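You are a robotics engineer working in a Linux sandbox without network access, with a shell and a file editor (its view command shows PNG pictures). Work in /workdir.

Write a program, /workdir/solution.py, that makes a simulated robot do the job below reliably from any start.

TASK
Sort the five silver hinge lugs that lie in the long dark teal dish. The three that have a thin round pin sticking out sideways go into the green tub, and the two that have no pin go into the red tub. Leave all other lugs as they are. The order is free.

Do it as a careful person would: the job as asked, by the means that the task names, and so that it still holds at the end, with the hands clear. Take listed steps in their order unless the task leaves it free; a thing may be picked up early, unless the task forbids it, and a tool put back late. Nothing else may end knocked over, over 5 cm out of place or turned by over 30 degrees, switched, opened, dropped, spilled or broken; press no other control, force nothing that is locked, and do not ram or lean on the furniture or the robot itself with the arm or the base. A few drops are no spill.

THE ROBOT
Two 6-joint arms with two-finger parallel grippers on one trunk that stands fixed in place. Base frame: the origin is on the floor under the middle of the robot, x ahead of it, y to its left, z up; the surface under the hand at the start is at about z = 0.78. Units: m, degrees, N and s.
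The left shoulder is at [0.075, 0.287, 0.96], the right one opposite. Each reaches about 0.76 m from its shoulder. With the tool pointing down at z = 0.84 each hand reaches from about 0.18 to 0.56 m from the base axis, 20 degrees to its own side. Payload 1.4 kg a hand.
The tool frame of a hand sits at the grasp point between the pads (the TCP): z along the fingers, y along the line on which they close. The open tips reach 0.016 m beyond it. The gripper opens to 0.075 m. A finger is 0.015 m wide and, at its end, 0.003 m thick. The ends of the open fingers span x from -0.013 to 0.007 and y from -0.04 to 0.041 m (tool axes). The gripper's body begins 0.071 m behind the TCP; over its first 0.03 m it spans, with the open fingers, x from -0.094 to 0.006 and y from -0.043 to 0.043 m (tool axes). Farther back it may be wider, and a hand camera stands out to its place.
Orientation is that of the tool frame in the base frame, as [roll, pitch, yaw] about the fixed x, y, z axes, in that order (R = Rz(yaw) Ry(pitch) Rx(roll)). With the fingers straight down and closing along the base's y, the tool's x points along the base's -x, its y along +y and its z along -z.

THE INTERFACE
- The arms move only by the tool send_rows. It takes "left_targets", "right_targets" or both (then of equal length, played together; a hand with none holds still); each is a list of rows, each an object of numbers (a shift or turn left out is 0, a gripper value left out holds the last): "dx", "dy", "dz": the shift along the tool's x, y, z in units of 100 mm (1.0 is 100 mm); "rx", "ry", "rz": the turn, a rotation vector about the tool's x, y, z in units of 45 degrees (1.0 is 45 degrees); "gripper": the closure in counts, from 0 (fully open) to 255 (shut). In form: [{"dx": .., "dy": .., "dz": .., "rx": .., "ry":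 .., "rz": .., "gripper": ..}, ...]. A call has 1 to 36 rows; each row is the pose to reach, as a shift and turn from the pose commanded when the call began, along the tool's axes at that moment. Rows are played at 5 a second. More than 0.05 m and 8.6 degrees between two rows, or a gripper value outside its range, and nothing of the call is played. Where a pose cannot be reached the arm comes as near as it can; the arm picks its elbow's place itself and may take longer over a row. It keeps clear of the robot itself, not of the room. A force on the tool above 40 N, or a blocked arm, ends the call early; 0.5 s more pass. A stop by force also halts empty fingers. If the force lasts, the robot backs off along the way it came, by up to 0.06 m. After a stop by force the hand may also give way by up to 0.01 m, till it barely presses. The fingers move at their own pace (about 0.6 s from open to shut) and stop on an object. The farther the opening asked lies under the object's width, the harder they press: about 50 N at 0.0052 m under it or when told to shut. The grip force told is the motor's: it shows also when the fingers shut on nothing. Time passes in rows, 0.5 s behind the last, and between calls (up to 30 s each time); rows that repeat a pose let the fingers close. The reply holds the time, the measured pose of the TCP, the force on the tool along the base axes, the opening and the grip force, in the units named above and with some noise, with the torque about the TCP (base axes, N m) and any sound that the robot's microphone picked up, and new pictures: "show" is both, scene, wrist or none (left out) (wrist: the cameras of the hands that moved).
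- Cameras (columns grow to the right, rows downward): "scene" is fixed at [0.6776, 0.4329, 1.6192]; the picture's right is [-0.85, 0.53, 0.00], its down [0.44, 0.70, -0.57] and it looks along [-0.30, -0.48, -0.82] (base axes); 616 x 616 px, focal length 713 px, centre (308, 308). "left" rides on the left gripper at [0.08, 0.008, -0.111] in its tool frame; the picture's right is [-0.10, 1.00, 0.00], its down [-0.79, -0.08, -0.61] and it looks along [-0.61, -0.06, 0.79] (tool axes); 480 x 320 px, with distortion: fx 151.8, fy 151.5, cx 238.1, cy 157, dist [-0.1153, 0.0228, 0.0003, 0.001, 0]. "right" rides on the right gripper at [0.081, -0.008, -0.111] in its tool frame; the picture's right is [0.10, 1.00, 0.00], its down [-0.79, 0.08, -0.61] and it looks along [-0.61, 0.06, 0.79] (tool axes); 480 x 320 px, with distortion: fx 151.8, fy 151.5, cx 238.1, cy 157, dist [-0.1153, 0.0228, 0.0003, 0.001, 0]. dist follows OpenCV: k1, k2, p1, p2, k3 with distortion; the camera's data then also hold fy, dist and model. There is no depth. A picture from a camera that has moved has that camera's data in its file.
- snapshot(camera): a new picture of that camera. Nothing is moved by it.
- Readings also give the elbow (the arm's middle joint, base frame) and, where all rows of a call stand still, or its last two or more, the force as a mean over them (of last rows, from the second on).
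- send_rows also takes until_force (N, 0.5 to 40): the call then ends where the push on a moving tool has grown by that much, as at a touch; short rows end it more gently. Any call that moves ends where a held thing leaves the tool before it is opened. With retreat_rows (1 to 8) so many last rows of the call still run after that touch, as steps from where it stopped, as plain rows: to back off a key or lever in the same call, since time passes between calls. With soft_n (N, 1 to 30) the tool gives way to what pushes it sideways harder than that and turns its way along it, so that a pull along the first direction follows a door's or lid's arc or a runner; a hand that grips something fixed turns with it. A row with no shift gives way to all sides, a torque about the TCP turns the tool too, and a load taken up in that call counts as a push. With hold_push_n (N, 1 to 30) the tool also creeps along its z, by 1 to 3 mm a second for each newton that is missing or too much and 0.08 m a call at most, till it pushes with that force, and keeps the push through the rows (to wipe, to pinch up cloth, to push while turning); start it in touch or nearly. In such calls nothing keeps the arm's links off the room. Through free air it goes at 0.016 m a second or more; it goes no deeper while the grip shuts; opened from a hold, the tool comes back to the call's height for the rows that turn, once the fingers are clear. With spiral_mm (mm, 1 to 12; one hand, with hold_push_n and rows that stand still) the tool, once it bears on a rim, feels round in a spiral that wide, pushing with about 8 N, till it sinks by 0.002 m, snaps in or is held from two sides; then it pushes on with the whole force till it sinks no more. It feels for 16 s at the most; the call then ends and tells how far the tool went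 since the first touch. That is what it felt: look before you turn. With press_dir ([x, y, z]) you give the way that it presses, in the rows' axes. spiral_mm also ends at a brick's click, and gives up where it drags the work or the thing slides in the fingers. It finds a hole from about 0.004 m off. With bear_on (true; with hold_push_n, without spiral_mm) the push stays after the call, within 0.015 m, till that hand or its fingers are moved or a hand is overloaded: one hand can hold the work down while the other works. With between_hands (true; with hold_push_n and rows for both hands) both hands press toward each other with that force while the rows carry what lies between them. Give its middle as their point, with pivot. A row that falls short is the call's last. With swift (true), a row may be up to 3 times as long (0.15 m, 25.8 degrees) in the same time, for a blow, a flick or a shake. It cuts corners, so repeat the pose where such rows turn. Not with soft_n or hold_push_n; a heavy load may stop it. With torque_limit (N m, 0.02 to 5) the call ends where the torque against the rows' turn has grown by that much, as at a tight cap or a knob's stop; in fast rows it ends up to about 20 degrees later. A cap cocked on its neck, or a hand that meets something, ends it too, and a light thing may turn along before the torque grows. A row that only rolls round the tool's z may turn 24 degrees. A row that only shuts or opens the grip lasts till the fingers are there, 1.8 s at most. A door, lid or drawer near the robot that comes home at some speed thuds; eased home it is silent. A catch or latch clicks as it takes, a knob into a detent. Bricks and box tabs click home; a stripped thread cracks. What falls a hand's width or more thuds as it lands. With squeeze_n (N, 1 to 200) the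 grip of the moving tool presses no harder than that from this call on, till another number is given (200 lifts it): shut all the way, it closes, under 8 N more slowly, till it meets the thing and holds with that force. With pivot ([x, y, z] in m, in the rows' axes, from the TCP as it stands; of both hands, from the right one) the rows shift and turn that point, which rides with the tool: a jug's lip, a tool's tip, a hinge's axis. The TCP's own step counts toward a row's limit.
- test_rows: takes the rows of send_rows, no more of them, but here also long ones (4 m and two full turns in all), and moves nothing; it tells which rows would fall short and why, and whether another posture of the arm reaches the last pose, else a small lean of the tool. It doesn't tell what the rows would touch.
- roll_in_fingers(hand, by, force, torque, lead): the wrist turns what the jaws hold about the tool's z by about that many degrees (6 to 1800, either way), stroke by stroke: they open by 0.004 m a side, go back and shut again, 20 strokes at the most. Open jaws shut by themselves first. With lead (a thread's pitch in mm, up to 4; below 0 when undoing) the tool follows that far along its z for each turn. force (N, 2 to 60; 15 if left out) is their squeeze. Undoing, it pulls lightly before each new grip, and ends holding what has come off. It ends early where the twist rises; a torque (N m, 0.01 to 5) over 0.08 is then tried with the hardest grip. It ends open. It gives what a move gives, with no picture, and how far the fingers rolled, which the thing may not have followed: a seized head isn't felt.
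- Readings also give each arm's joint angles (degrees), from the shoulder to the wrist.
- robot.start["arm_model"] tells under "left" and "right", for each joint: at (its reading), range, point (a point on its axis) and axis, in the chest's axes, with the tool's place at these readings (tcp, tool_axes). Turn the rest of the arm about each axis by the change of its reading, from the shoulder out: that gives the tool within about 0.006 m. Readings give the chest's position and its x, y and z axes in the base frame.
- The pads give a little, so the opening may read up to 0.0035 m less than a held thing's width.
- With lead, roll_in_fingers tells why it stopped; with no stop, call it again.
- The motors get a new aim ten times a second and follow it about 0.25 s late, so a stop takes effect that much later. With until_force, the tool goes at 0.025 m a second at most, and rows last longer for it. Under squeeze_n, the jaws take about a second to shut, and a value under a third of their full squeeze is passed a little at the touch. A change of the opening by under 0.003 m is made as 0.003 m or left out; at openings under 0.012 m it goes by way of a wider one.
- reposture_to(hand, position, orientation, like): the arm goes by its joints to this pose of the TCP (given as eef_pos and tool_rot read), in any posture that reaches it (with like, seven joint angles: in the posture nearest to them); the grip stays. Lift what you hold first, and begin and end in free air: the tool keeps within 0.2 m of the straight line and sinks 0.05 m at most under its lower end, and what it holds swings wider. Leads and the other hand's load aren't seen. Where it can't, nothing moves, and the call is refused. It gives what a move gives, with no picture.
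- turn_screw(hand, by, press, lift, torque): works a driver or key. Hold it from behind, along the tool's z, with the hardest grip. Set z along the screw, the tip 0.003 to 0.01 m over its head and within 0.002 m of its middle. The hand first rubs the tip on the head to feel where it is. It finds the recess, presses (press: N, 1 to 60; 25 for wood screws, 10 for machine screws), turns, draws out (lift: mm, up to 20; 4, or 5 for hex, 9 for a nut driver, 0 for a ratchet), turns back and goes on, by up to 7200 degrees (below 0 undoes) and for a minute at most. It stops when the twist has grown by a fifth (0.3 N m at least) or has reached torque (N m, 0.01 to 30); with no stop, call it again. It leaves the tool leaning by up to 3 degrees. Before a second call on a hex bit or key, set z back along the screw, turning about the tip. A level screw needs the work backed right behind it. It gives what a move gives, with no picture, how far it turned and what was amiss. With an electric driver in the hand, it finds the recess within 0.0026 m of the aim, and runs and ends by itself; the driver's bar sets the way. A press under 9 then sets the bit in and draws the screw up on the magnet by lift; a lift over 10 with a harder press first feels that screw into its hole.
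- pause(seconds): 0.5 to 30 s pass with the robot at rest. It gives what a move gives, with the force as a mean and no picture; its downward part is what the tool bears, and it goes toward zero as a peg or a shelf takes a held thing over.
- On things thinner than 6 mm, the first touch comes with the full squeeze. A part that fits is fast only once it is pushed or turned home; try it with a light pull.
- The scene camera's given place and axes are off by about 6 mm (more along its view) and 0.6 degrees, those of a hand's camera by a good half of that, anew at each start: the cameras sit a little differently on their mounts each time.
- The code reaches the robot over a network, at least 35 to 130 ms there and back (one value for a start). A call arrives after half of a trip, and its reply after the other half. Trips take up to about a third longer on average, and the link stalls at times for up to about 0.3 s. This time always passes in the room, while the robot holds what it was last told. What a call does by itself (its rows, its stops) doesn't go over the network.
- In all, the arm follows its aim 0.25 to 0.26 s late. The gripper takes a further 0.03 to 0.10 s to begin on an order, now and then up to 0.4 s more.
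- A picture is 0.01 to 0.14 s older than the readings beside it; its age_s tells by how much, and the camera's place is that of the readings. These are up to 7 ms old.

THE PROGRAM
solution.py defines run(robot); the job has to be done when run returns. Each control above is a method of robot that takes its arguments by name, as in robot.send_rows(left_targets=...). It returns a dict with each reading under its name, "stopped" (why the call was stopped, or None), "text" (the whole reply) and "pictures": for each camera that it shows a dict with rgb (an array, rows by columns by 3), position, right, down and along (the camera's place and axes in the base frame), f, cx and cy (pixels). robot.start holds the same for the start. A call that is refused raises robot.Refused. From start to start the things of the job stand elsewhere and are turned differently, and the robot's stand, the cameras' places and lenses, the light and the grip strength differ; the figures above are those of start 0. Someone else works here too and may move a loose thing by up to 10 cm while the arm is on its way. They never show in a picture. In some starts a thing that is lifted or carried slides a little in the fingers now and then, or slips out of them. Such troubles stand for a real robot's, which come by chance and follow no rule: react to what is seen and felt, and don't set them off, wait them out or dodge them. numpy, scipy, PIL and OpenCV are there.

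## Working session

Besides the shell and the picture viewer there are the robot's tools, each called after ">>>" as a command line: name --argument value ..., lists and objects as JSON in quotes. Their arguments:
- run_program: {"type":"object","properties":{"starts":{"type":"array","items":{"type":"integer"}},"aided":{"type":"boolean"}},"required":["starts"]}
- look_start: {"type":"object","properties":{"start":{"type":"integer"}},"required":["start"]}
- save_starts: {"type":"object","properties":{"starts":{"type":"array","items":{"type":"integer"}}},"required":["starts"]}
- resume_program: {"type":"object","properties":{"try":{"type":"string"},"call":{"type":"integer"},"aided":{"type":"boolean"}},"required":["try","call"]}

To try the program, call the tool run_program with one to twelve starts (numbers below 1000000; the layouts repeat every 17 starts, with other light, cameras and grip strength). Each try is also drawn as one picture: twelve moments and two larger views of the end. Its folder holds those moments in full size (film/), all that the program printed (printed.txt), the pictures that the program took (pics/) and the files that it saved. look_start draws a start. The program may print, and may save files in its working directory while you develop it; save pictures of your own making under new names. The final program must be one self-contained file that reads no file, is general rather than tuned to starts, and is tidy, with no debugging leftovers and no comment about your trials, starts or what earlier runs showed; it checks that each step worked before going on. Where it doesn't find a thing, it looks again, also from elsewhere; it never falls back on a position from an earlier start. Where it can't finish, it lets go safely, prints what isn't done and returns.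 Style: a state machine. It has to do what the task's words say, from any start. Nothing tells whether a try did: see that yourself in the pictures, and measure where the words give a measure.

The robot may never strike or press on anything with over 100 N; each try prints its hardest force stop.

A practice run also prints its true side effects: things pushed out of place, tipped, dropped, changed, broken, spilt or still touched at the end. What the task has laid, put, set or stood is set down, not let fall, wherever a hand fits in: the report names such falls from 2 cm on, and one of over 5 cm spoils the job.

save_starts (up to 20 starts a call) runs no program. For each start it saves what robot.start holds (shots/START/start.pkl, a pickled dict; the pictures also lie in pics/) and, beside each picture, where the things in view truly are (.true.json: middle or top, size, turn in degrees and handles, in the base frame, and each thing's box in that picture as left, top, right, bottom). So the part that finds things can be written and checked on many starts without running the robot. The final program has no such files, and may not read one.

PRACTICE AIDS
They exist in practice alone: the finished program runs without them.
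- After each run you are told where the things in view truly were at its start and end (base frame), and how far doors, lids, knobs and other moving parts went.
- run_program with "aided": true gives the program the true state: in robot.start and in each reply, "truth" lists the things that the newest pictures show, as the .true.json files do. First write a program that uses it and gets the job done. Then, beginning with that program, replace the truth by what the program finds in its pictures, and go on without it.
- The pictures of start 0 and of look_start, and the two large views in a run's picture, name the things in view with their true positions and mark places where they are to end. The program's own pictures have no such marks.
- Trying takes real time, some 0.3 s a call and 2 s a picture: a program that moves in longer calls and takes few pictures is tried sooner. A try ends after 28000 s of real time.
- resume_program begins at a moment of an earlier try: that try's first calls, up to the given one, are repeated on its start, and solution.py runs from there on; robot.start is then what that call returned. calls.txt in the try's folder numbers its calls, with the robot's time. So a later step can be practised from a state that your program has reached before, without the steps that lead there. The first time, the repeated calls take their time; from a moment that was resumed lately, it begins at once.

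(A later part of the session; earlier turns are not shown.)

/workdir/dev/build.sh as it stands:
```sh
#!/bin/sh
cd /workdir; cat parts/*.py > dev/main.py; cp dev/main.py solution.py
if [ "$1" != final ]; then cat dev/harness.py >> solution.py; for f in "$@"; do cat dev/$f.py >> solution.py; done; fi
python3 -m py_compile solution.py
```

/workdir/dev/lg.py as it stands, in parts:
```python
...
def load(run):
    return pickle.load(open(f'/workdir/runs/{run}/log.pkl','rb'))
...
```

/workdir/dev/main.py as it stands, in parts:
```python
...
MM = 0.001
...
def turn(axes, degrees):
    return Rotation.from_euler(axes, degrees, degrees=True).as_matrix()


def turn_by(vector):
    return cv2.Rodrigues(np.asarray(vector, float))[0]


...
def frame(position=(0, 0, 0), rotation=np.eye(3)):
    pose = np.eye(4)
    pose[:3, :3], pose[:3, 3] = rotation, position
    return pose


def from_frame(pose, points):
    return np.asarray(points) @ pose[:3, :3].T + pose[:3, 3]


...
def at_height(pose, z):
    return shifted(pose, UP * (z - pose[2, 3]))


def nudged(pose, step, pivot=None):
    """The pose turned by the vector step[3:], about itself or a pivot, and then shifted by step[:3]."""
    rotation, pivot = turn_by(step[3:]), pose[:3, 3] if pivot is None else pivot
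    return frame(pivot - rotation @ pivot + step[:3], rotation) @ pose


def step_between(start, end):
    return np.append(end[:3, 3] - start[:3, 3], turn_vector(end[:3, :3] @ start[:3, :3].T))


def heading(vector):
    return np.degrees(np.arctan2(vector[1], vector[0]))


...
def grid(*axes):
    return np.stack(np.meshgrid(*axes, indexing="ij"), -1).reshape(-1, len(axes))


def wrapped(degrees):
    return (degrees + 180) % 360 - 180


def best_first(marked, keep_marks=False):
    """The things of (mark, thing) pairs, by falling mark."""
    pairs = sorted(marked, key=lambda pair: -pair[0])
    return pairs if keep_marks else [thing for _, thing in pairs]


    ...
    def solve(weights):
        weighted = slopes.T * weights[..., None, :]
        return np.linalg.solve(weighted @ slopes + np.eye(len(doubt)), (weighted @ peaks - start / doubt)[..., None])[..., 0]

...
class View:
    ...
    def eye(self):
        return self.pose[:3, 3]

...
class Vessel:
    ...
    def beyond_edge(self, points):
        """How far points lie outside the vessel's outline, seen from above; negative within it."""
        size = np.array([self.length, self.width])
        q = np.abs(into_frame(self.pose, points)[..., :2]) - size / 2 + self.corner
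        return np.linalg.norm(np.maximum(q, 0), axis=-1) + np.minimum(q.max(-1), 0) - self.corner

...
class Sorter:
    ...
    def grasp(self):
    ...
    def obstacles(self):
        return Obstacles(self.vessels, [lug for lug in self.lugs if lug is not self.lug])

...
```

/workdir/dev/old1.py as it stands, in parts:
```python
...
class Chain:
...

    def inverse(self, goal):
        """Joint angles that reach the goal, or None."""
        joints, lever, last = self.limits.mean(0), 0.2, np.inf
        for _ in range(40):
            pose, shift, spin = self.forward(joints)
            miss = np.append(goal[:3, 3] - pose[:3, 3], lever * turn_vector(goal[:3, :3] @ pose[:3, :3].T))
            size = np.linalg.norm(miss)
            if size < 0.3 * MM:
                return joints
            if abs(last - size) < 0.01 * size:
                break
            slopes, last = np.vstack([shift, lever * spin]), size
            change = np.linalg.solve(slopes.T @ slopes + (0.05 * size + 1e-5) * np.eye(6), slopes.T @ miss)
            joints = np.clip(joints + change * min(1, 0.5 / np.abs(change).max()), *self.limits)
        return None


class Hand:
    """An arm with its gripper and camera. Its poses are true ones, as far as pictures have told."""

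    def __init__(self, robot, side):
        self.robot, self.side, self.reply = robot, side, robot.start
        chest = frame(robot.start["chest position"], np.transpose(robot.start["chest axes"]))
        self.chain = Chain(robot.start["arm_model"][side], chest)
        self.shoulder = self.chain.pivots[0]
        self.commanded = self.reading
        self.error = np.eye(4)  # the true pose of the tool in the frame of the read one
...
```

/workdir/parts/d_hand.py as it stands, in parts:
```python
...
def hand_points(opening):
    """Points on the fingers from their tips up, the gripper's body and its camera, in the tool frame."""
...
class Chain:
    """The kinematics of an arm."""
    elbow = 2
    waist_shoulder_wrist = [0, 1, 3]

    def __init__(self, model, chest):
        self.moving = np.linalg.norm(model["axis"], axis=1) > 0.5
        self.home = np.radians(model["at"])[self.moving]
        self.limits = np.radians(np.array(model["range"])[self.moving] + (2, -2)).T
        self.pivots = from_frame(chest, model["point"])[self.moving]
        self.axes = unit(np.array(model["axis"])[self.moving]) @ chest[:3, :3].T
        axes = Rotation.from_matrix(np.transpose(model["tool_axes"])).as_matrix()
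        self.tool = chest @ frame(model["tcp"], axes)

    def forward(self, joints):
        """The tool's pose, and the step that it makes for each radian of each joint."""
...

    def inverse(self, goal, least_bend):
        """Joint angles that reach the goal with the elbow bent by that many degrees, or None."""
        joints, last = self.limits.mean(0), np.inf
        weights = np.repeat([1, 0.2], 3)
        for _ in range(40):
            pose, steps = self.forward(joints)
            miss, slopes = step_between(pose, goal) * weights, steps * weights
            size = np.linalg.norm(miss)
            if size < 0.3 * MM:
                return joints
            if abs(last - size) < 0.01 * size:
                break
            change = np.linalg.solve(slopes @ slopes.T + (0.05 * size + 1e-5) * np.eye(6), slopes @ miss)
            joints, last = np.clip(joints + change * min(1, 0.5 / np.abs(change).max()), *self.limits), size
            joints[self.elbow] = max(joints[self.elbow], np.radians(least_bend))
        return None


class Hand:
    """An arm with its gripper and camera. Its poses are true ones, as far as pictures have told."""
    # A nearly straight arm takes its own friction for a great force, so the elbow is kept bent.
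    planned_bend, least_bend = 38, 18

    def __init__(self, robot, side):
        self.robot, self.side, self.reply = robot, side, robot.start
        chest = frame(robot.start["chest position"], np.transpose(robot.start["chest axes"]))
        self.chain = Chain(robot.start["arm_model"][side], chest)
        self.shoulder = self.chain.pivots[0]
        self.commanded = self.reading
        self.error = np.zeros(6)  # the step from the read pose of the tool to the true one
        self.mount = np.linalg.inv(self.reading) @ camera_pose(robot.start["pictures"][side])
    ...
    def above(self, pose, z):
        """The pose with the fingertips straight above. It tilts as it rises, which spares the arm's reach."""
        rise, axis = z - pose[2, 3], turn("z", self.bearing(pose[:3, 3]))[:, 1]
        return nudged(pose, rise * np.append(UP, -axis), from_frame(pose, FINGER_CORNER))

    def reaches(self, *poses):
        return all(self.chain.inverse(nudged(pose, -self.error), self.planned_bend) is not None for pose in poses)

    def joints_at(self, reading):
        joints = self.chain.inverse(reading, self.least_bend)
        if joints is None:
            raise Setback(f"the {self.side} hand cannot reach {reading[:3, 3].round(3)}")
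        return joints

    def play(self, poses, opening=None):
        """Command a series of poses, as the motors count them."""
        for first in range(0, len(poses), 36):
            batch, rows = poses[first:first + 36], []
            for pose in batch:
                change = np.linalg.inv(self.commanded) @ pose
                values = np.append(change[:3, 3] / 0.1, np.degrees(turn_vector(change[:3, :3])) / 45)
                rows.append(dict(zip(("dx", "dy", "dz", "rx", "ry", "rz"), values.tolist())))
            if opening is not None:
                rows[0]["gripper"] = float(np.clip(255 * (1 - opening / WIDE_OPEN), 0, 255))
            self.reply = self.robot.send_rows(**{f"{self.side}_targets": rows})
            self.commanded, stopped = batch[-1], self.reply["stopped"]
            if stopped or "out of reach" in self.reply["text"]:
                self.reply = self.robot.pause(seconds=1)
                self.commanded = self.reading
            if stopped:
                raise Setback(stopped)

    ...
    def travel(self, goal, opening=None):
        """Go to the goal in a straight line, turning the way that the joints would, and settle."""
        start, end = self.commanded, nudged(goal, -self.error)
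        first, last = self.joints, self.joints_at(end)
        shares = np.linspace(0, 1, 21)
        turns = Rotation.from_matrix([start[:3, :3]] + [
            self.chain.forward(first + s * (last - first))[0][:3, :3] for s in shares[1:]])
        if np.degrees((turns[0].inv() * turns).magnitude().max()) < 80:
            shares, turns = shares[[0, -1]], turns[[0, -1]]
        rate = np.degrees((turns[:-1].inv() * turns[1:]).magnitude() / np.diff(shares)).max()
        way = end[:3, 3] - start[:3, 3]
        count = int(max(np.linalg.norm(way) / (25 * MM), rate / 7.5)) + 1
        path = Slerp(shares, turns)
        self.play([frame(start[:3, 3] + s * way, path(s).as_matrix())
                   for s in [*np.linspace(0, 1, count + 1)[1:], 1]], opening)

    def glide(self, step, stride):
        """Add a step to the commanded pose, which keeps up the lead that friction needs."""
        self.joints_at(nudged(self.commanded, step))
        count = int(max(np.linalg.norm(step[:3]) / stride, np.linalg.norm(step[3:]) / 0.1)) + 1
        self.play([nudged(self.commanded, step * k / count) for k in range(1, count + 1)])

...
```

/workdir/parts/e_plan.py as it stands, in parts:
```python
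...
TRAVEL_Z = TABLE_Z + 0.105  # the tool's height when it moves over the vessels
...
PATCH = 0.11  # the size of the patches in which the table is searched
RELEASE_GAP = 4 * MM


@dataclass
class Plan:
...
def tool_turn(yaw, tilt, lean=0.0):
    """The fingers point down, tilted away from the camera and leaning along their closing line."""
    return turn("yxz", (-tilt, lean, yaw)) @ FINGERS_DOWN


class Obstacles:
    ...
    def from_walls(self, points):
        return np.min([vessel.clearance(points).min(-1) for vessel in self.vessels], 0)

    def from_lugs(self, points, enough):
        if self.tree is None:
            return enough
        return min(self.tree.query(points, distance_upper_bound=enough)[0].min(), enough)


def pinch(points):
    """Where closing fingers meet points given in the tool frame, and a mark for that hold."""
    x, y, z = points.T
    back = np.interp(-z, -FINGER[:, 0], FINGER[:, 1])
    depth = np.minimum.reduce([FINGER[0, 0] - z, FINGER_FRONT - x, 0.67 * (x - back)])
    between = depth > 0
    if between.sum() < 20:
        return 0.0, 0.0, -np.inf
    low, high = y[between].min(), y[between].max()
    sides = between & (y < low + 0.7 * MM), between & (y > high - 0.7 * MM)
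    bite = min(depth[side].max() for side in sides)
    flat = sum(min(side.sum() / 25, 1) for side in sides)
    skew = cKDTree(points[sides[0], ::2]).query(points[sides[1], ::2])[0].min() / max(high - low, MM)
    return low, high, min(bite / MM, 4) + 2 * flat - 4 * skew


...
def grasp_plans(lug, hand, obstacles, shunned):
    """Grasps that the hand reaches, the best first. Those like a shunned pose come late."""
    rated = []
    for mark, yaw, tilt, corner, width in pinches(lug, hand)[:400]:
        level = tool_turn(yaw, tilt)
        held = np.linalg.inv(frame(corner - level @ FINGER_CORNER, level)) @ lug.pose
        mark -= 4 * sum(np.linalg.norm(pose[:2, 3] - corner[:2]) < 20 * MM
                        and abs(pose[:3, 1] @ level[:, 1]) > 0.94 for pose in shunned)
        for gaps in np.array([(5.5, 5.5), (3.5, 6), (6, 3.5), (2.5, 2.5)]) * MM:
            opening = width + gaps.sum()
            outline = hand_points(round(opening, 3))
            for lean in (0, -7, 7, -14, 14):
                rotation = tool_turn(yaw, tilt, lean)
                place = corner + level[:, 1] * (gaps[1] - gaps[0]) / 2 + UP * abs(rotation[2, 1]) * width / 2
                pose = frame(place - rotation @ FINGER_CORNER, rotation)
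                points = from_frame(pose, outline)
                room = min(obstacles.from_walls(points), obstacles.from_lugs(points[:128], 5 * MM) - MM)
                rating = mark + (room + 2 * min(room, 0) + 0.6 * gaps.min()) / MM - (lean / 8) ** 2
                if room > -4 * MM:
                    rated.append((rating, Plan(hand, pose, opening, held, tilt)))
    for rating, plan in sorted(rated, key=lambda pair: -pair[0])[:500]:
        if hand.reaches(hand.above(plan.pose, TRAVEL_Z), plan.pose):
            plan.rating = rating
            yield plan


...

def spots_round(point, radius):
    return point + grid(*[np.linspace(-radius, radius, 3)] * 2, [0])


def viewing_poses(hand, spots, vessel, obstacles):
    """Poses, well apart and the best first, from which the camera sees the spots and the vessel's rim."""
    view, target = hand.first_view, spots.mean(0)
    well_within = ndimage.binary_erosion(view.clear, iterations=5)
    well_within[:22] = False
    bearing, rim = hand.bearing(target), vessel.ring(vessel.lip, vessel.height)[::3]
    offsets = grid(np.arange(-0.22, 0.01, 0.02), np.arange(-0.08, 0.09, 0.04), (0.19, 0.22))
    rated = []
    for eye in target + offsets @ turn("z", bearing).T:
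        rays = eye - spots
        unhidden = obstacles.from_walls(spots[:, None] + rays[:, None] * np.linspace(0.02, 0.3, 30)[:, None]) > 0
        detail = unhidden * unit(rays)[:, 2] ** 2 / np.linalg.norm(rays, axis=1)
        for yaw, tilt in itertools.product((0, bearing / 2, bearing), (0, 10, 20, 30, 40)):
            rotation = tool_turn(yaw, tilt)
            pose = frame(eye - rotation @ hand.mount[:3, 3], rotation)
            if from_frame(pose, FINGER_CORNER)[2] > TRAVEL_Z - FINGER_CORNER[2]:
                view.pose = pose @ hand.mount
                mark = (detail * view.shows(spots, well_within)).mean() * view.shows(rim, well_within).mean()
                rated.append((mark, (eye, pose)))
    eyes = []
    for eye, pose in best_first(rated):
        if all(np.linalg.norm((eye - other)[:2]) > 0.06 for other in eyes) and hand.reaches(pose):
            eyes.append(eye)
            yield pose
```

View /workdir/dev/z.png

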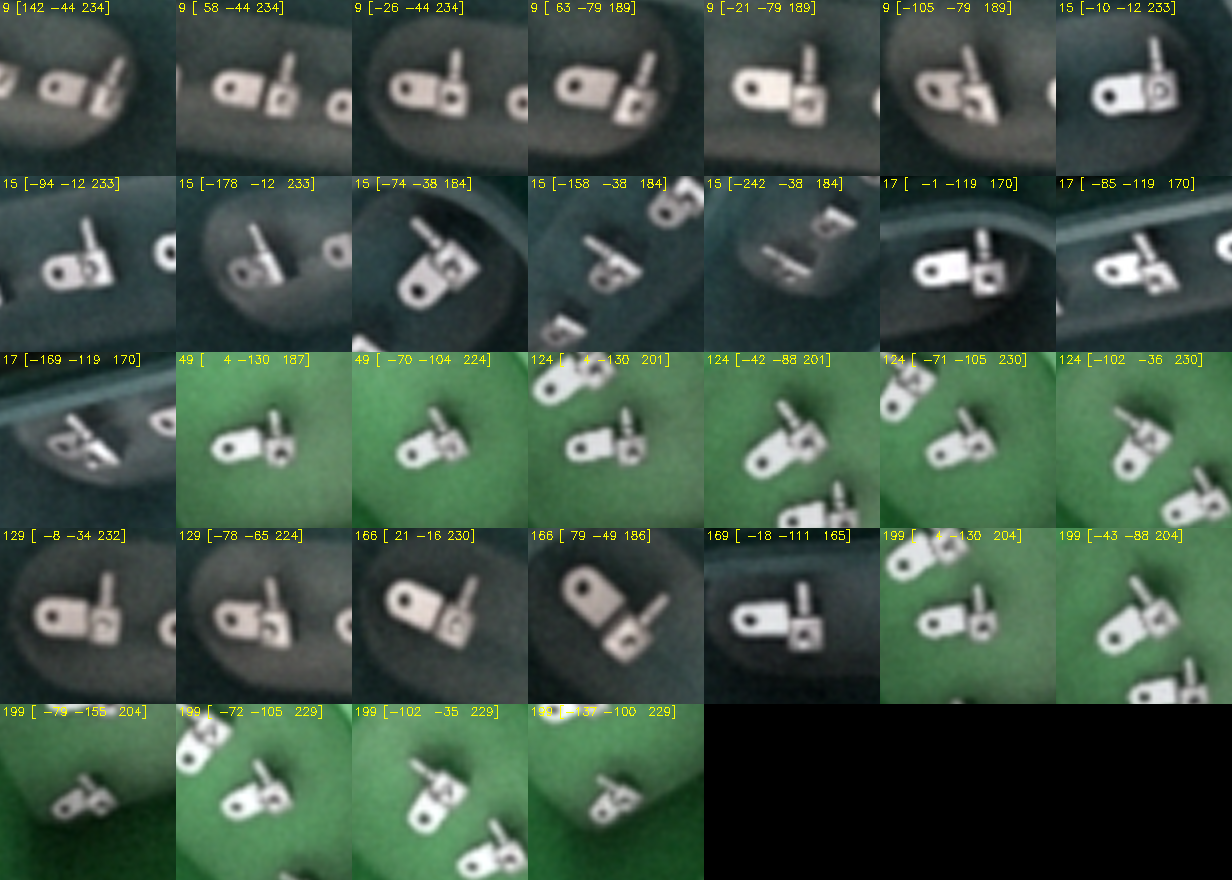

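>>> run_program --starts '[3,4,5,7,8,9]' --aided true

```text
start 3: the program ran to its end; ended at 290 s after 211 calls; force stops 0; side effects: none; picture: runs/008_start3/film.png
truly, at the start (base frame, m): hinge lug middle [0.385, 0.084, 0.792], turned -90.0 degrees; good tub middle [0.544, 0.143, 0.807], turned -69.0 degrees; hinge lug middle [0.385, 0.0, 0.792], turned -90.0 degrees; hinge lug middle [0.385, -0.084, 0.792], turned -90.0 degrees; pinless hinge lug middle [0.39, 0.042, 0.792], turned -90.0 degrees; scrap tub middle [0.565, -0.168, 0.807], turned -93.0 degrees; pinless hinge lug middle [0.39, -0.042, 0.792], turned -90.0 degrees; dark teal weighing dish middle [0.39, 0.0, 0.802], turned -90.0 degrees; hinge lug middle [0.438, 0.461, 0.808], turned 158.0 degrees; hinge lug middle [0.482, 0.435, 0.796], turned 138.0 degrees; hinge lug middle [0.482, 0.437, 0.806], turned -125.0 degrees; hinge lug middle [0.462, 0.463, 0.814], turned 107.0 degrees; hinge lug middle [0.444, 0.464, 0.802], turned 34.0 degrees; hinge lug middle [0.447, 0.453, 0.781], turned -154.0 degrees; hinge lug middle [0.469, 0.451, 0.793], turned -81.0 degrees; hinge lug middle [0.441, 0.487, 0.808], turned 80.0 degrees
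truly, at the end (base frame, m): hinge lug middle [0.541, 0.141, 0.792], turned -110.0 degrees; good tub middle [0.544, 0.143, 0.807], turned -69.0 degrees; hinge lug middle [0.523, 0.183, 0.792], turned -154.0 degrees; hinge lug middle [0.56, 0.118, 0.792], turned -153.0 degrees; pinless hinge lug middle [0.564, -0.172, 0.792], turned -89.0 degrees; scrap tub middle [0.565, -0.168, 0.807], turned -93.0 degrees; pinless hinge lug middle [0.589, -0.142, 0.792], turned -31.0 degrees; hinge lug middle [0.438, 0.461, 0.808], turned 158.0 degrees; hinge lug middle [0.444, 0.464, 0.802], turned 34.0 degrees; hinge lug middle [0.462, 0.463, 0.814], turned 107.0 degrees; hinge lug middle [0.447, 0.453, 0.781], turned -154.0 degrees; hinge lug middle [0.441, 0.487, 0.808], turned 80.0 degrees; hinge lug middle [0.482, 0.437, 0.806], turned -125.0 degrees; hinge lug middle [0.482, 0.435, 0.796], turned 138.0 degrees; hinge lug middle [0.469, 0.451, 0.793], turned -81.0 degrees; hinge lug middle [0.462, 0.495, 0.803], turned 97.0 degrees
truly, parts that move: count key slides from 0 (shut) to 5 (open) mm: -0 at the start, -0 to -0 on the way, -0 at the end; reset key slides from 0 (shut) to 5 (open) mm: -0 at the start, -0 to -0 on the way, -0 at the end
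                                                                                                                                                                                                                                                                                                                                                                                                                                                                                                                                                                                                                                                                                                                                                                                                                                                                                                                                                                                                                                                                                                                                                                                                                                                                                                                                                                                                                                                                                                                                                                                                                                                                                                                                                                                                                                                                                                                                                                                                                                                                                                                                                                                                                                                                                                                                                                                                                                                                  
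END setbacks 0 [(True, 'green tub'), (True, 'green tub'), (True, 'green tub'), (False, 'red tub'), (False, 'red tub')] 465s real

start 4: the program ran to its end; ended at 307 s after 210 calls; force stops 0; side effects: none; picture: runs/008_start4/film.png
truly, at the start (base frame, m): hinge lug middle [0.385, 0.134, 0.792], turned -90.0 degrees; good tub middle [0.55, 0.197, 0.807], turned 23.0 degrees; hinge lug middle [0.385, 0.05, 0.792], turned -90.0 degrees; hinge lug middle [0.385, -0.034, 0.792], turned -90.0 degrees; pinless hinge lug middle [0.39, 0.092, 0.792], turned -90.0 degrees; scrap tub middle [0.574, -0.033, 0.807], turned -95.0 degrees; pinless hinge lug middle [0.39, 0.008, 0.792], turned -90.0 degrees; dark teal weighing dish middle [0.39, 0.05, 0.802], turned -90.0 degrees; hinge lug middle [0.482, 0.485, 0.796], turned 138.0 degrees; hinge lug middle [0.438, 0.511, 0.808], turned 158.0 degrees; hinge lug middle [0.482, 0.487, 0.806], turned -125.0 degrees; hinge lug middle [0.462, 0.513, 0.814], turned 107.0 degrees; hinge lug middle [0.444, 0.514, 0.802], turned 34.0 degrees; hinge lug middle [0.447, 0.503, 0.781], turned -154.0 degrees; hinge lug middle [0.469, 0.501, 0.793], turned -81.0 degrees
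truly, at the end (base frame, m): hinge lug middle [0.548, 0.194, 0.792], turned -93.0 degrees; good tub middle [0.55, 0.197, 0.807], turned 23.0 degrees; hinge lug middle [0.513, 0.178, 0.792], turned -81.0 degrees; hinge lug middle [0.579, 0.196, 0.792], turned -125.0 degrees; pinless hinge lug middle [0.595, -0.039, 0.792], turned -88.0 degrees; scrap tub middle [0.574, -0.033, 0.807], turned -95.0 degrees; pinless hinge lug middle [0.573, -0.067, 0.792], turned -90.0 degrees; hinge lug middle [0.522, 0.485, 0.786], turned -73.0 degrees; hinge lug middle [0.531, 0.489, 0.783], turned 46.0 degrees; dark teal weighing dish middle [0.39, 0.05, 0.802], turned -90.0 degrees; hinge lug middle [0.543, 0.483, 0.788], turned -173.0 degrees; hinge lug middle [0.544, 0.511, 0.797], turned -68.0 degrees; hinge lug middle [0.546, 0.5, 0.794], turned 41.0 degrees; hinge lug middle [0.59, 0.484, 0.793], turned -69.0 degrees; hinge lug middle [0.581, 0.494, 0.792], turned 22.0 degrees; hinge lug middle [0.547, 0.531, 0.793], turned -96.0 degrees
truly, parts that move: count key slides from 0 (shut) to 5 (open) mm: -0 at the start, -0 to -0 on the way, -0 at the end; reset key slides from 0 (shut) to 5 (open) mm: -0 at the start, -0 to -0 on the way, -0 at the end
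                                                                                                                                                                                                                                                                                                                                                                                                                                                                                                                                                                                                                                                                                                                                                                                                                                                                                                                                                                                                                                                                                                                                                                                                                                                                                                                                                                                                                                                                                                                                                                                                                                                                                                                                                                                                                                                                                                                                                                                                                                                                                                                                                                                                                                                                                                                                                                                                                                                                  
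END setbacks 0 [(True, 'green tub'), (True, 'green tub'), (True, 'green tub'), (False, 'red tub'), (False, 'red tub')] 475s real

start 5: the program ran to its end; ended at 301 s after 213 calls; force stops 0; side effects: none; picture: runs/008_start5/film.png
truly, at the start (base frame, m): hinge lug middle [0.435, 0.134, 0.792], turned -90.0 degrees; good tub middle [0.598, 0.245, 0.807], turned -169.0 degrees; hinge lug middle [0.435, 0.05, 0.792], turned -90.0 degrees; hinge lug middle [0.435, -0.034, 0.792], turned -90.0 degrees; pinless hinge lug middle [0.44, 0.092, 0.792], turned -90.0 degrees; scrap tub middle [0.61, -0.1, 0.807], turned 16.0 degrees; pinless hinge lug middle [0.44, 0.008, 0.792], turned -90.0 degrees; dark teal weighing dish middle [0.44, 0.05, 0.802], turned -90.0 degrees
truly, at the end (base frame, m): hinge lug middle [0.598, 0.242, 0.792], turned -94.0 degrees; good tub middle [0.598, 0.245, 0.807], turned -169.0 degrees; hinge lug middle [0.555, 0.233, 0.792], turned -89.0 degrees; hinge lug middle [0.639, 0.239, 0.792], turned -75.0 degrees; scrap tub middle [0.61, -0.1, 0.807], turned 16.0 degrees; pinless hinge lug middle [0.613, -0.114, 0.792], turned -89.0 degrees; hinge lug middle [0.488, 0.511, 0.808], turned 158.0 degrees; hinge lug middle [0.494, 0.514, 0.802], turned 34.0 degrees; hinge lug middle [0.491, 0.537, 0.808], turned 80.0 degrees; hinge lug middle [0.497, 0.503, 0.781], turned -154.0 degrees; hinge lug middle [0.512, 0.513, 0.814], turned 107.0 degrees; hinge lug middle [0.48, 0.526, 0.781], turned 114.0 degrees; hinge lug middle [0.532, 0.487, 0.806], turned -125.0 degrees; hinge lug middle [0.519, 0.501, 0.793], turned -81.0 degrees; hinge lug middle [0.532, 0.485, 0.796], turned 138.0 degrees; hinge lug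 middle [0.533, 0.494, 0.785], turned -127.0 degrees
truly, parts that move: count key slides from 0 (shut) to 5 (open) mm: -0 at the start, -0 to -0 on the way, -0 at the end; reset key slides from 0 (shut) to 5 (open) mm: -0 at the start, -0 to -0 on the way, -0 at the end
                                                                                                                                                                                                                                                                                                                                                                                                                                                                                                                                                                                                                                                                                                                                                                                                                                                                                                                                                                                                                                                                                                                                                                                                                                                                                                                                                                                                                                                                                                                                                                                                                                                                                                                                                                                                                                                                                                                                                                                                                                                                                                                                                                                                            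                                                                                                                                                                                                                                                      
END setbacks 0 [(True, 'green tub'), (True, 'green tub'), (True, 'green tub'), (False, 'red tub'), (False, 'red tub')] 473s real

start 7: the program ran to its end; ended at 315 s after 214 calls; force stops 0; side effects: none; picture: runs/008_start7/film.png
truly, at the start (base frame, m): hinge lug middle [0.335, 0.134, 0.792], turned -90.0 degrees; good tub middle [0.498, 0.187, 0.807], turned 28.0 degrees; hinge lug middle [0.335, 0.05, 0.792], turned -90.0 degrees; hinge lug middle [0.335, -0.034, 0.792], turned -90.0 degrees; pinless hinge lug middle [0.34, 0.092, 0.792], turned -90.0 degrees; scrap tub middle [0.51, -0.049, 0.807], turned 93.0 degrees; pinless hinge lug middle [0.34, 0.008, 0.792], turned -90.0 degrees; dark teal weighing dish middle [0.34, 0.05, 0.802], turned -90.0 degrees; hinge lug middle [0.432, 0.485, 0.796], turned 138.0 degrees; hinge lug middle [0.388, 0.511, 0.808], turned 158.0 degrees; hinge lug middle [0.432, 0.487, 0.806], turned -125.0 degrees; hinge lug middle [0.412, 0.513, 0.814], turned 107.0 degrees; hinge lug middle [0.394, 0.514, 0.802], turned 34.0 degrees; hinge lug middle [0.397, 0.503, 0.781], turned -154.0 degrees; hinge lug middle [0.419, 0.501, 0.793], turned -81.0 degrees; hinge lug middle [0.446, 0.493, 0.795], turned 113.0 degrees
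truly, at the end (base frame, m): hinge lug middle [0.453, 0.273, 0.792], turned -94.0 degrees; good tub middle [0.457, 0.276, 0.807], turned 31.0 degrees; hinge lug middle [0.426, 0.245, 0.792], turned -69.0 degrees; hinge lug middle [0.485, 0.281, 0.792], turned -113.0 degrees; pinless hinge lug middle [0.511, -0.053, 0.792], turned -90.0 degrees; scrap tub middle [0.51, -0.049, 0.807], turned 93.0 degrees; pinless hinge lug middle [0.525, -0.087, 0.792], turned 6.0 degrees; hinge lug middle [0.412, 0.513, 0.814], turned 107.0 degrees; hinge lug middle [0.432, 0.487, 0.806], turned -125.0 degrees; hinge lug middle [0.432, 0.485, 0.796], turned 138.0 degrees; hinge lug middle [0.397, 0.503, 0.781], turned -154.0 degrees; hinge lug middle [0.419, 0.501, 0.793], turned -81.0 degrees; hinge lug middle [0.433, 0.494, 0.785], turned -127.0 degrees; hinge lug middle [0.446, 0.493, 0.795], turned 113.0 degrees; hinge lug middle [0.431, 0.519, 0.795], turned 115.0 degrees; hinge lug middle [0.408, 0.515, 0.788], turned -75.0 degrees
truly, parts that move: count key slides from 0 (shut) to 5 (open) mm: -0 at the start, -0 to -0 on the way, -0 at the end; reset key slides from 0 (shut) to 5 (open) mm: -0 at the start, -0 to -0 on the way, -0 at the end
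                                                                                                                                                                                                                                                                                                                                                                                                                                                                                                                                                                                                                                                                                                                                                                                                                                                                                                                                                                                                                                                                                                                                                                                                                                                                                                                                                                                                                                                                                                                                                                                                                                                                                                                                                                                                                                                                                                                                                                                                                                                                                                                                                                                                                                                                                                                                                                                                                                                                  
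END setbacks 1 [(True, 'green tub'), (True, 'green tub'), (True, 'green tub'), (False, 'red tub'), (False, 'red tub')] 512s real

start 8: the program ran to its end; ended at 164 s after 118 calls; force stops 0; side effects: lug near is still touched; picture: runs/008_start8/film.png
truly, at the start (base frame, m): hinge lug middle [0.385, 0.084, 0.792], turned -90.0 degrees; good tub middle [0.552, 0.147, 0.807], turned -94.0 degrees; hinge lug middle [0.385, 0.0, 0.792], turned -90.0 degrees; hinge lug middle [0.385, -0.084, 0.792], turned -90.0 degrees; pinless hinge lug middle [0.39, 0.042, 0.792], turned -90.0 degrees; scrap tub middle [0.547, -0.162, 0.807], turned 97.0 degrees; pinless hinge lug middle [0.39, -0.042, 0.792], turned -90.0 degrees; dark teal weighing dish middle [0.39, 0.0, 0.802], turned -90.0 degrees; hinge lug middle [0.441, 0.487, 0.808], turned 80.0 degrees; hinge lug middle [0.438, 0.461, 0.808], turned 158.0 degrees; mirrored hinge lug middle [0.398, 0.534, 0.788], turned -172.0 degrees; hinge lug middle [0.444, 0.464, 0.802], turned 34.0 degrees; hinge lug middle [0.43, 0.476, 0.781], turned 114.0 degrees; hinge lug middle [0.439, 0.518, 0.8], turned 131.0 degrees; hinge lug middle [0.429, 0.53, 0.793], turned -19.0 degrees; hinge lug middle [0.462, 0.463, 0.814], turned 107.0 degrees
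truly, at the end (base frame, m): hinge lug middle [0.549, 0.143, 0.792], turned -92.0 degrees; good tub middle [0.552, 0.147, 0.807], turned -94.0 degrees; hinge lug middle [0.558, 0.192, 0.792], turned 164.0 degrees; hinge lug middle [0.385, -0.084, 0.792], turned -90.0 degrees; pinless hinge lug middle [0.549, -0.166, 0.792], turned -87.0 degrees; scrap tub middle [0.547, -0.162, 0.807], turned 97.0 degrees; pinless hinge lug middle [0.39, -0.042, 0.792], turned -90.0 degrees; bench counting scale middle [0.782, 0.13, 0.832], turned 90.0 degrees; hinge lug middle [0.588, 0.428, 0.79], turned -158.0 degrees; hinge lug middle [0.59, 0.434, 0.793], turned -69.0 degrees; hinge lug middle [0.543, 0.433, 0.788], turned -173.0 degrees; hinge lug middle [0.531, 0.439, 0.783], turned 46.0 degrees; hinge lug middle [0.621, 0.427, 0.794], turned -135.0 degrees; tumbling stone middle [0.73, 0.38, 0.783], turned 10.0 degrees; hinge lug middle [0.581, 0.444, 0.792], turned 22.0 degrees; hinge lug middle [0.522, 0.435, 0.786], turned -73.0 degrees
truly, parts that move: count key slides from 0 (shut) to 5 (open) mm: -0 at the start, -0 to -0 on the way, -0 at the end; reset key slides from 0 (shut) to 5 (open) mm: -0 at the start, -0 to -0 on the way, -0 at the end; seven key slides from 0 (shut) to 2 (open) mm: -0 at the start, -0 to -0 on the way, -0 at the end; eight key slides from 0 (shut) to 2 (open) mm: -0 at the start, -0 to -0 on the way, -0 at the end; nine key slides from 0 (shut) to 2 (open) mm: -0 at the start, -0 to -0 on the way, -0 at the end; power key slides from 0 (shut) to 2 (open) mm: -0 at the start, -0 to -0 on the way, -0 at the end
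                                                                                                                                                                                                                                                                                                                                                                                                                                                                                                                                                                                                                                                                                                                                                                                                                                                                                                                                                                                                                                                                                                                                                                                                                                                                                                                                                                                                                                                                                                                                                                                                                                                                                                                                                                                                                                                                                                                                                                                                                                                                                                                                                                                                                                                                                                                                                                                                                                                                
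END setbacks 5 [(True, 'green tub'), (True, 'teal dish'), (True, 'teal dish'), (False, 'red tub'), (False, 'teal dish')] 280s real

start 9: the program ran to its end; ended at 310 s after 213 calls; force stops 0; side effects: none; picture: runs/008_start9/film.png
truly, at the start (base frame, m): hinge lug middle [0.435, 0.134, 0.792], turned -90.0 degrees; good tub middle [0.597, 0.162, 0.807], turned -110.0 degrees; hinge lug middle [0.435, 0.05, 0.792], turned -90.0 degrees; hinge lug middle [0.435, -0.034, 0.792], turned -90.0 degrees; pinless hinge lug middle [0.44, 0.092, 0.792], turned -90.0 degrees; scrap tub middle [0.598, -0.039, 0.807], turned 3.0 degrees; pinless hinge lug middle [0.44, 0.008, 0.792], turned -90.0 degrees; dark teal weighing dish middle [0.44, 0.05, 0.802], turned -90.0 degrees
truly, at the end (base frame, m): hinge lug middle [0.593, 0.158, 0.792], turned -92.0 degrees; good tub middle [0.597, 0.162, 0.807], turned -110.0 degrees; hinge lug middle [0.623, 0.178, 0.792], turned -83.0 degrees; hinge lug middle [0.563, 0.129, 0.792], turned -94.0 degrees; pinless hinge lug middle [0.601, -0.042, 0.792], turned -39.0 degrees; scrap tub middle [0.598, -0.039, 0.807], turned 3.0 degrees; pinless hinge lug middle [0.569, -0.045, 0.792], turned -89.0 degrees; hinge lug middle [0.488, 0.511, 0.808], turned 158.0 degrees; hinge lug middle [0.494, 0.514, 0.802], turned 34.0 degrees; hinge lug middle [0.497, 0.503, 0.781], turned -154.0 degrees; hinge lug middle [0.512, 0.513, 0.814], turned 107.0 degrees; hinge lug middle [0.491, 0.537, 0.808], turned 80.0 degrees; hinge lug middle [0.532, 0.487, 0.806], turned -125.0 degrees; hinge lug middle [0.532, 0.485, 0.796], turned 138.0 degrees; hinge lug middle [0.519, 0.501, 0.793], turned -81.0 degrees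; hinge lug middle [0.533, 0.494, 0.785], turned -127.0 degrees
truly, parts that move: count key slides from 0 (shut) to 5 (open) mm: -0 at the start, -0 to -0 on the way, -0 at the end; reset key slides from 0 (shut) to 5 (open) mm: -0 at the start, -0 to -0 on the way, -0 at the end
                                                                                                                                                                                                                                                                                                                                                                                                                                                                                                                                                                                                                                                                                                                                                                                                                                                                                                                                                                                                                                                                                                                                                                                                                                                                                                                                                                                                                                                                                                                                                                                                                                                                                                                                                                                                                                                                                                                                                                                                                                                                                                                                                                                                 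                                                                                                                                                                                                                                                                 
END setbacks 0 [(True, 'green tub'), (True, 'green tub'), (True, 'green tub'), (False, 'red tub'), (False, 'red tub')] 500s real
```

```bash
cd /workdir && grep -v '^ *$' runs/008_start8/printed.txt | cut -c1-220 | tail -42; for s in 3 4 5 7 9; do echo == $s; grep -E '^[A-Z_]+:|\*\* TRUE|!!' runs/008_start$s/printed.txt | cut -c1-220; done; grep 'seen red' runs/008_start5/printed.txt
```

```text
   track [-0.6 -0.3 -0.2 -0.1 -2.3 -0.3] g43 m0.94
   miss [0.7 0.5 1.2] calls 5
[grasp 57-67 cpu=0.2] width 0.0087
   align r 0.94 [ 1.5 -4.8  4.5 -1.4 -0.6 -0.4]
[carry 67-71 cpu=0.8] width 0.0087 [-0.0054 -0.0005  0.0264] [-24.   0.   2.] clear 19.6 elbow 70
   align r 0.97 [ 1.2 -1.  -2.2 -0.   0.1  0.1]
   miss [-0.8 -0.1  1.1] calls 4
[set_down 71-82 cpu=0.1] 
   align r 0.98 [-2.  -0.4  1.9 -0.1 -0.3  0.1]
   align r 0.99 [-0.2 -2.8 -0.8 -0.9 -0.4 -0.1]
   seen red tub n-24 [-3.9  3.8  3.7] -6 g278 m0.98
[survey 82-86 cpu=2.6] 
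   align l 1.0 [-0.6 -0.9  2.  -0.1 -0.6  0.3]
   align l 0.99 [ 0.4 -3.8  3.1  0.5 -0.   0.6]
   seen teal dish P+7 [ 9.2 -0.3  5. ] -179 g198 m0.96 ; n-25 [-32.5   0.3   5.5] -177 g155 m0.96 ; P+3 [-74.3  -1.    4.8] -179 g76 m0.88
[inspect 86-91 cpu=3.3] 
[plan 91-91 cpu=2.8] P+80 [ 9.2 -0.3  5. ] -179 g278 m0.97 | left [0.3847 0.0055 0.8058] [-17.   0.   1.] open 0.0211 r13.8 -> green tub
   align l 0.99 [ 0.   5.4 -5.4 -0.7  0.8 -1.4]
   track [-0.3  0.4 -0.3 -2.3 -1.5 -1.8] g272 m0.98
[approach 91-94 cpu=0.1] 
   align l 0.91 [ 1.5 -0.5 -0.   0.4  0.1  0.8]
   track [-1.6 -0.1 -0.1 -0.5  1.1  1.8] g196 m0.97
   miss [0.4 0.1 1.1] calls 5
[grasp 94-104 cpu=0.2] width 0.0087
   align l 1.0 [-1.3 -1.3  3.7 -1.6 -1.2  0.5]
[carry 104-108 cpu=1.0] width 0.0087 [ 0.04   -0.005   0.0255] [ -17.    0. -106.] clear 11.4 elbow 41
   align l 0.78 [ 1.3 -2.4  1.   0.6 -0.9  0.2]
SET_DOWN: the left hand cannot reach [0.559 0.187 0.816]
[recover 111-111 cpu=0.0] 
CARRY: the left hand cannot reach [0.563 0.186 0.88 ]
[recover 111-111 cpu=0.0] 
CARRY: the left hand cannot reach [0.563 0.186 0.88 ]
[recover 111-111 cpu=0.0] 
CARRY: the left hand cannot reach [0.563 0.186 0.88 ]
   miss [-0.6 -0.3 -1.9] calls 5
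FINISH: the left hand cannot reach [0.563 0.187 0.876]
NOT DONE: 1 of 3 lugs seen in the green tub.
NOT DONE: 1 of 2 lugs seen in the red tub.
NOT DONE: a lug for the green tub was last seen in the teal dish.
NOT DONE: a lug for the green tub was last seen in the teal dish.
NOT DONE: a lug for the red tub was last seen in the teal dish.
END setbacks 5 [(True, 'green tub'), (True, 'teal dish'), (True, 'teal dish'), (False, 'red tub'), (False, 'teal dish')] 280s real
== 3
== 4
== 5
== 7
   ** TRUE MOVE 14 approach good tub [-41.  89.   0.] 3.0
CARRY: the green tub is no longer where it was
== 9
   seen red tub n-11 [-26.1   5.6   4.1] -86 g187 m0.96
   seen red tub n-13 [-25.7   6.1   3.7] -86 g213 m0.97 ; n-6 [ 0.8 -6.3  4. ] -102 g184 m0.96
   seen red tub n-13 [-25.8   6.    3.7] -86 g212 m0.97 ; n-6 [ 0.7 -6.5  4.1] -103 g180 m0.96
```

```bash
cd /workdir && cat dev/lg.py; python3 dev/lg.py t 008_start8 104 118; python3 - <<'E'
import pickle
s=pickle.load(open('/workdir/shots/8/start.pkl','rb'))
print(s['arm_model']['left']['range'])
E
```

```text
import pickle, sys, cv2, numpy as np, glob
np.set_printoptions(suppress=True, precision=4, linewidth=200)
def load(run):
    return pickle.load(open(f'/workdir/runs/{run}/log.pkl','rb'))
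def pic(entry, cam=None):
    ps = entry[2]['pictures']
    cam = cam or list(ps)[0]
    p = dict(ps[cam]); p['rgb'] = cv2.imdecode(p['rgb'], 1); return p
def montage(run, calls, out='/workdir/dev/z.png', cols=2, scale=1.6):
    L = load(run); ims = []
    for c in calls:
        im = pic(L[c])['rgb'][..., ::-1]
        im = cv2.resize(im, (int(480*scale), int(320*scale)), interpolation=cv2.INTER_CUBIC)
        cv2.putText(im, f'{c} {L[c][3]}', (5, 20), 0, .7, (0,255,255), 2); ims.append(im)
    while len(ims) % cols: ims.append(ims[0]*0)
    cv2.imwrite(out, np.vstack([np.hstack(ims[i:i+cols]) for i in range(0, len(ims), cols)]))
def table(run, a, b):
    L = load(run)
    for i in range(a, min(b, len(L))):
        n, kw, r, st = L[i]
        side = kw.get('camera') or ('left' if 'left_targets' in kw else 'right')
        if side == 'scene': print(i, st, n, 'scene'); continue
        rows = kw.get(side + '_targets')
        print(i, st, n[:4], side[0], len(rows) if rows else '', np.array([rows[-1][k] for k in ('dx','dy','dz')])*100 if rows else '', r.get(side+'_eef_pos'), r.get(side+'_tool_rot'), 'F', r.get(side+'_wrist_force'), 'w', r.get(side+'_width'), r.get(side+'_finger_force'), r.get(side+'_joint angles'))
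if __name__ == '__main__':
    if sys.argv[1] == 'm': montage(sys.argv[2], [int(a) for a in sys.argv[3:]])
    else: table(sys.argv[2], int(sys.argv[3]), int(sys.argv[4]))
104 grasp send l 1 [ 0. -0.  0.] [0.3884, 0.0024, 0.8073] [176.9, 16.9, -179.6] F [-1.0, 2.3, 1.5] w 0.0087 59.0 [43.6, 43.1, 0.0, 84.2, 42.5, 104.0, 43.2]
105 carry send l 7 [-22.1797   5.7885 -77.055 ] [0.3848, 0.0061, 0.8759] [178.9, 19.2, -179.1] F [0.8, 0.5, -1.4] w 0.0087 59.1 [43.6, 34.3, 0.0, 82.9, 49.6, 104.1, 43.1]
106 carry send l 1 [ -3.8809   0.1973 -11.0207] [0.3853, 0.0055, 0.8872] [179.4, 19.8, -178.9] F [1.1, 1.9, -4.0] w 0.0087 58.9 [43.7, 33.1, 0.0, 82.2, 50.8, 104.2, 43.1]
107 carry send l 18 [-162.0655  174.8541   69.394 ] [0.5578, 0.1829, 0.8899] [174.6, 14.8, 72.5] F [-8.5, 1.3, -2.4] w 0.0087 59.6 [13.1, 56.2, 0.0, 41.1, 78.2, 74.9, -93.1]
108 carry snap l   None None F None w None None None
109 set_down send l 2 [ 7.3235  0.2301 19.9614] [0.5591, 0.1823, 0.8685] [177.2, 14.9, 72.4] F [-10.6, 1.6, -1.5] w 0.0087 59.5 [13.2, 61.4, 0.0, 35.9, 80.9, 74.9, -93.9]
110 set_down send l 4 [12.7577 -0.1231 40.2938] [0.5647, 0.184, 0.8273] [-179.4, 14.4, 73.0] F [-8.1, 1.8, 0.4] w 0.0087 58.6 [13.1, 72.3, 0.0, 23.9, 85.5, 75.7, -94.2]
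111 set_down snap l   None None F None w None None None
112 finish send l 2 [1.9849 0.2775 7.7456] [0.5633, 0.1836, 0.8173] [-178.5, 14.5, 73.1] F [5.3, -0.4, -0.7] w 0.0087 58.9 [13.2, 73.8, 0.0, 23.3, 85.5, 75.6, -94.2]
113 finish send l 2 [2.778  1.6986 7.5032] [0.5629, 0.1844, 0.807] [-178.2, 14.5, 73.3] F [-5.4, 0.6, -0.6] w 0.0087 59.0 [13.1, 73.9, 0.0, 25.4, 83.6, 75.6, -94.2]
114 finish send l 1 [1.1863 2.2042 3.9141] [0.5679, 0.1832, 0.8081] [-179.2, 14.5, 73.0] F [-1.8, -0.8, 0.4] w 0.0087 58.7 [13.1, 75.0, 0.0, 22.9, 84.0, 75.6, -94.2]
115 finish send l 2 [ 1.1934 -2.8476  5.1778] [0.5653, 0.1837, 0.8045] [-178.5, 14.4, 73.1] F [-8.4, 1.5, 1.6] w 0.0087 59.1 [13.1, 74.8, 0.0, 24.1, 83.6, 75.7, -94.3]
116 finish send l 1 [ 0.5293 -0.2969  1.5814] [0.5656, 0.1843, 0.8048] [-178.5, 14.5, 73.1] F [-5.3, 0.1, 1.0] w 0.0087 59.0 [13.0, 75.2, 0.0, 23.4, 84.0, 75.7, -94.3]
117 finish snap l   None None F None w None None None
[[-148.0, 173.0], [-88.0, 118.0], [0.0, 0.0], [2.0, 175.0], [-88.0, 88.0], [2.0, 178.0], [-118.0, 118.0]]
```

```bash
cd /workdir && cat > dev/ed.py <<'E'
def between(p, a, b, new):
    p = '/workdir/' + p; s = open(p).read(); i = s.index(a); j = s.index(b, i) if b else len(s)
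    open(p, 'w').write(s[:i] + new + s[j:])
def rep(p, a, b):
    p = '/workdir/' + p; s = open(p).read(); assert s.count(a) == 1, (s.count(a), a)
    open(p, 'w').write(s.replace(a, b))
E
python3 - <<'E'
import sys; sys.path.insert(0,'/workdir/dev')
from ed import *
p='parts/d_hand.py'
rep(p,'''    elbow = 2
''','''    elbow = 2
    least_bend = 26  # a straighter arm takes its own friction for a great force
''')
rep(p,'''+ (2, -2)).T
''','''+ (2, -2)).T
        self.limits[0, self.elbow] = np.radians(self.least_bend)
''')
between(p,'    def inverse(self','class Hand:','''    def inverse(self, goal):
        """The joint angles that come nearest to the goal. Its position counts more than its rotation."""
        low, high = self.limits
        joints = (low + high) / 2
        for weights in np.repeat([(1, 0.2), (1, 0.04)], 3, axis=1):
            for _ in range(20):
                pose, steps = self.forward(joints)
                miss, slopes = step_between(pose, goal) * weights, steps * weights
                slopes *= np.where(slopes @ miss > 0, joints < high, joints > low)[:, None]
                damping = 0.05 * np.linalg.norm(miss) + 1e-5
                change = np.linalg.solve(slopes @ slopes.T + damping * np.eye(6), slopes @ miss)
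                size = np.abs(change).max()
                joints = np.clip(joints + change / max(1, 2 * size), low, high)
                if size < 0.002:
                    break
        return joints

    def leeway(self, goal):
        """The degrees that all joints have to spare at the goal. Those of the elbow count half."""
        joints = self.inverse(goal)
        spare = np.degrees(np.abs(joints - self.limits).min(0))
        spare[self.elbow] /= 2
        return spare.min() if np.allclose(self.forward(joints)[0], goal, atol=0.002) else 0.0


''')
rep(p,'''    # A nearly straight arm takes its own friction for a great force, so the elbow is kept bent.
    planned_bend, least_bend = 38, 18
''','')
between(p,'    def reaches(self','    def play(self','''    def leeway(self, pose):
        return self.chain.leeway(nudged(pose, -self.error))

    def attainable(self, reading):
        return self.chain.forward(self.chain.inverse(reading))[0]

''')
rep(p,'''        start, end = self.commanded, nudged(goal, -self.error)
        first, last = self.joints, self.joints_at(end)
''','''        start, end = self.commanded, self.attainable(nudged(goal, -self.error))
        first, last = self.joints, self.chain.inverse(end)
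''')
rep(p,'''        self.joints_at(nudged(self.commanded, step))
''','''        step = step_between(self.commanded, self.attainable(nudged(self.commanded, step)))
''')
p='parts/e_plan.py'
rep(p,'''RELEASE_GAP = 4 * MM
''','''RELEASE_GAP = 4 * MM
LEAST_LEEWAY, AMPLE_LEEWAY = 6, 16  # in degrees from the joints' limits
''')
rep(p,'''def pinch(points):''','''def within_reach(rated):
    """The plans of (mark, plan) pairs that their hand reaches, the best first. Stretching costs marks."""
    waiting = []
    for mark, plan in best_first(rated, keep_marks=True)[:600]:
        while waiting and waiting[0][0] >= mark:
            yield waiting.pop(0)[1]
        hand = plan.hand
        leeway = hand.leeway(plan.pose)
        if leeway >= LEAST_LEEWAY and hand.leeway(hand.above(plan.pose, TRAVEL_Z)) >= LEAST_LEEWAY:
            waiting = best_first(waiting + [(mark - max(AMPLE_LEEWAY - leeway, 0) / 2, plan)], keep_marks=True)
    yield from best_first(waiting)


def pinch(points):''')
between(p,'    for rating, plan in sorted(rated','def spots_round','''    return within_reach(rated)


def placing_plan(grasp, lug, vessel, obstacles, shunned):
    """How to set the held lug down in the vessel; None if that is out of reach."""
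    hand, shape = grasp.hand, lug.shape
    lug_points, lug_middle = from_frame(grasp.held, shape.corners[::3]), from_frame(grasp.held, shape.middle)
    outline = hand_points(round(grasp.opening, 3))
    spots = from_frame(vessel.pose, grid(np.arange(-90, 91, 12) * MM, np.arange(-18, 19, 12) * MM, [0]))
    spots = spots[vessel.beyond_edge(spots) < -vessel.foot - 15 * MM]
    bearing = hand.bearing(vessel.middle)
    kept = wrapped(heading(-grasp.pose[:3, 0]) - bearing)
    rated = []
    for twist, tip in itertools.product([kept, *range(-80, 81, 20)], (0, 8, 16, 24, 32)):
        rotation = turn_by(turn("z", bearing)[:, 1] * np.radians(-tip)) @ tool_turn(bearing + twist, grasp.tilt)
        lowest = (np.vstack([lug_points, outline[:128]]) @ rotation[2]).min()
        if (outline[128:] @ rotation[2]).min() < lowest:
            continue
        choices = []
        for spot in spots:
            pose = at_height(frame(spot - rotation @ lug_middle, rotation), vessel.floor - lowest)
            held, fingers = from_frame(pose, lug_points), from_frame(pose, outline)
            walls = min(obstacles.from_walls(fingers), obstacles.from_walls(held) + 3 * MM, 11 * MM)
            apart = obstacles.from_lugs(np.vstack([held, fingers[:128]]), 11 * MM)
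            if walls > 2 * MM and apart > 2 * MM:
                rating = (walls + apart - np.linalg.norm(spot - vessel.middle) / 30) / MM - tip / 4 - (abs(twist - kept) + abs(twist)) / 50
                rating -= 8 * sum(np.linalg.norm(step_between(pose, other) * np.repeat([1, 0.05], 3)) < 15 * MM for other in shunned)
                choices.append((rating, Plan(hand, pose, grasp.opening, grasp.held, grasp.tilt)))
        rated += best_first(choices, keep_marks=True)[:12]
    return next(within_reach(rated), None)


''')
rep(p,'and hand.reaches(pose):','and hand.leeway(pose) >= LEAST_LEEWAY:')
E
dev/build.sh aid; cat dev/tp.py
```

```text
import sys,pickle,time,types; sys.path.insert(0,'dev')
from main import *; from tr import truth
np.set_printoptions(suppress=True,precision=3,linewidth=200)
ang = lambda p: Rotation.from_matrix(p[:3, :3] @ FINGERS_DOWN).as_euler('yxz', degrees=True).round(0)+0
def world(i):
    rb=types.SimpleNamespace(start=pickle.load(open(f'shots/{i}/start.pkl','rb')),Refused=KeyError); S=Sorter(rb); T=truth(i)
    for ves,nm in zip(S.vessels,('dish','good tub','scrap tub')):
        t=[t for t in T if nm in t['name']][0]; ves.pose=frame(np.r_[t['centre'][:2],.78],turn('z',t['yaw']))
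    S.lugs=[Lug(SHAPES[k%2==0],S.dish.pose@frame((k*.042-.009,0,.004)),S.dish) for k in range(-2,3)]
    return S
def views(S,ves,spots):
    t=time.time(); m=spots.mean(0); h=S.nearest_hands(m)[0]
    return [(((p@h.mount)[:3,3]-m).round(2).tolist(),ang(p)[::2].tolist()) for p in itertools.islice(viewing_poses(h,spots,ves,S.obstacles()),2)],round(time.time()-t,1)
if __name__=='__main__':
  for i in map(int,sys.argv[2:]):
    S=world(i)
    if 'v' in sys.argv[1]:
        for v in S.vessels: print(i,v.name,v.middle,views(S,v,v.ring(v.foot+.005,.01)[::6]))
        for l in S.lugs[::2]: print(i,'lug',views(S,S.dish,spots_round(l.middle,.012)))
    if 'p' in sys.argv[1]:
      for l in S.lugs:
        S.lug=l; t=time.time(); h=S.hands[not l.shape.pinned]; ob=S.obstacles(); tub=S.tub_for(l); g=next(grasp_plans(l,h,ob,[]),None); t1=time.time()
        if g is None: print(i,l.pose[:3,3],'none'); continue
        p=placing_plan(g,l,tub,ob,[]); cl=lambda g:round(ob.from_walls(from_frame(g.pose,hand_points(g.opening)))*1e3,1)
        print(i,l.pose[:2,3],ang(g.pose),((from_frame(g.pose,FINGER_CORNER)-l.pose[:3,3])*1e3).round(1),round(g.opening,4),cl(g),'->',*((ang(p.pose),into_frame(tub.pose,p.pose[:3,3])[:2],cl(p),'tip',round(np.degrees(np.arccos(min(1,(p.pose@p.held)[2,2]))))) if p else [None]),'t',round(t1-t,1),round(time.time()-t1,1))
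        if p: l.pose=p.pose@p.held; l.vessel=tub
```

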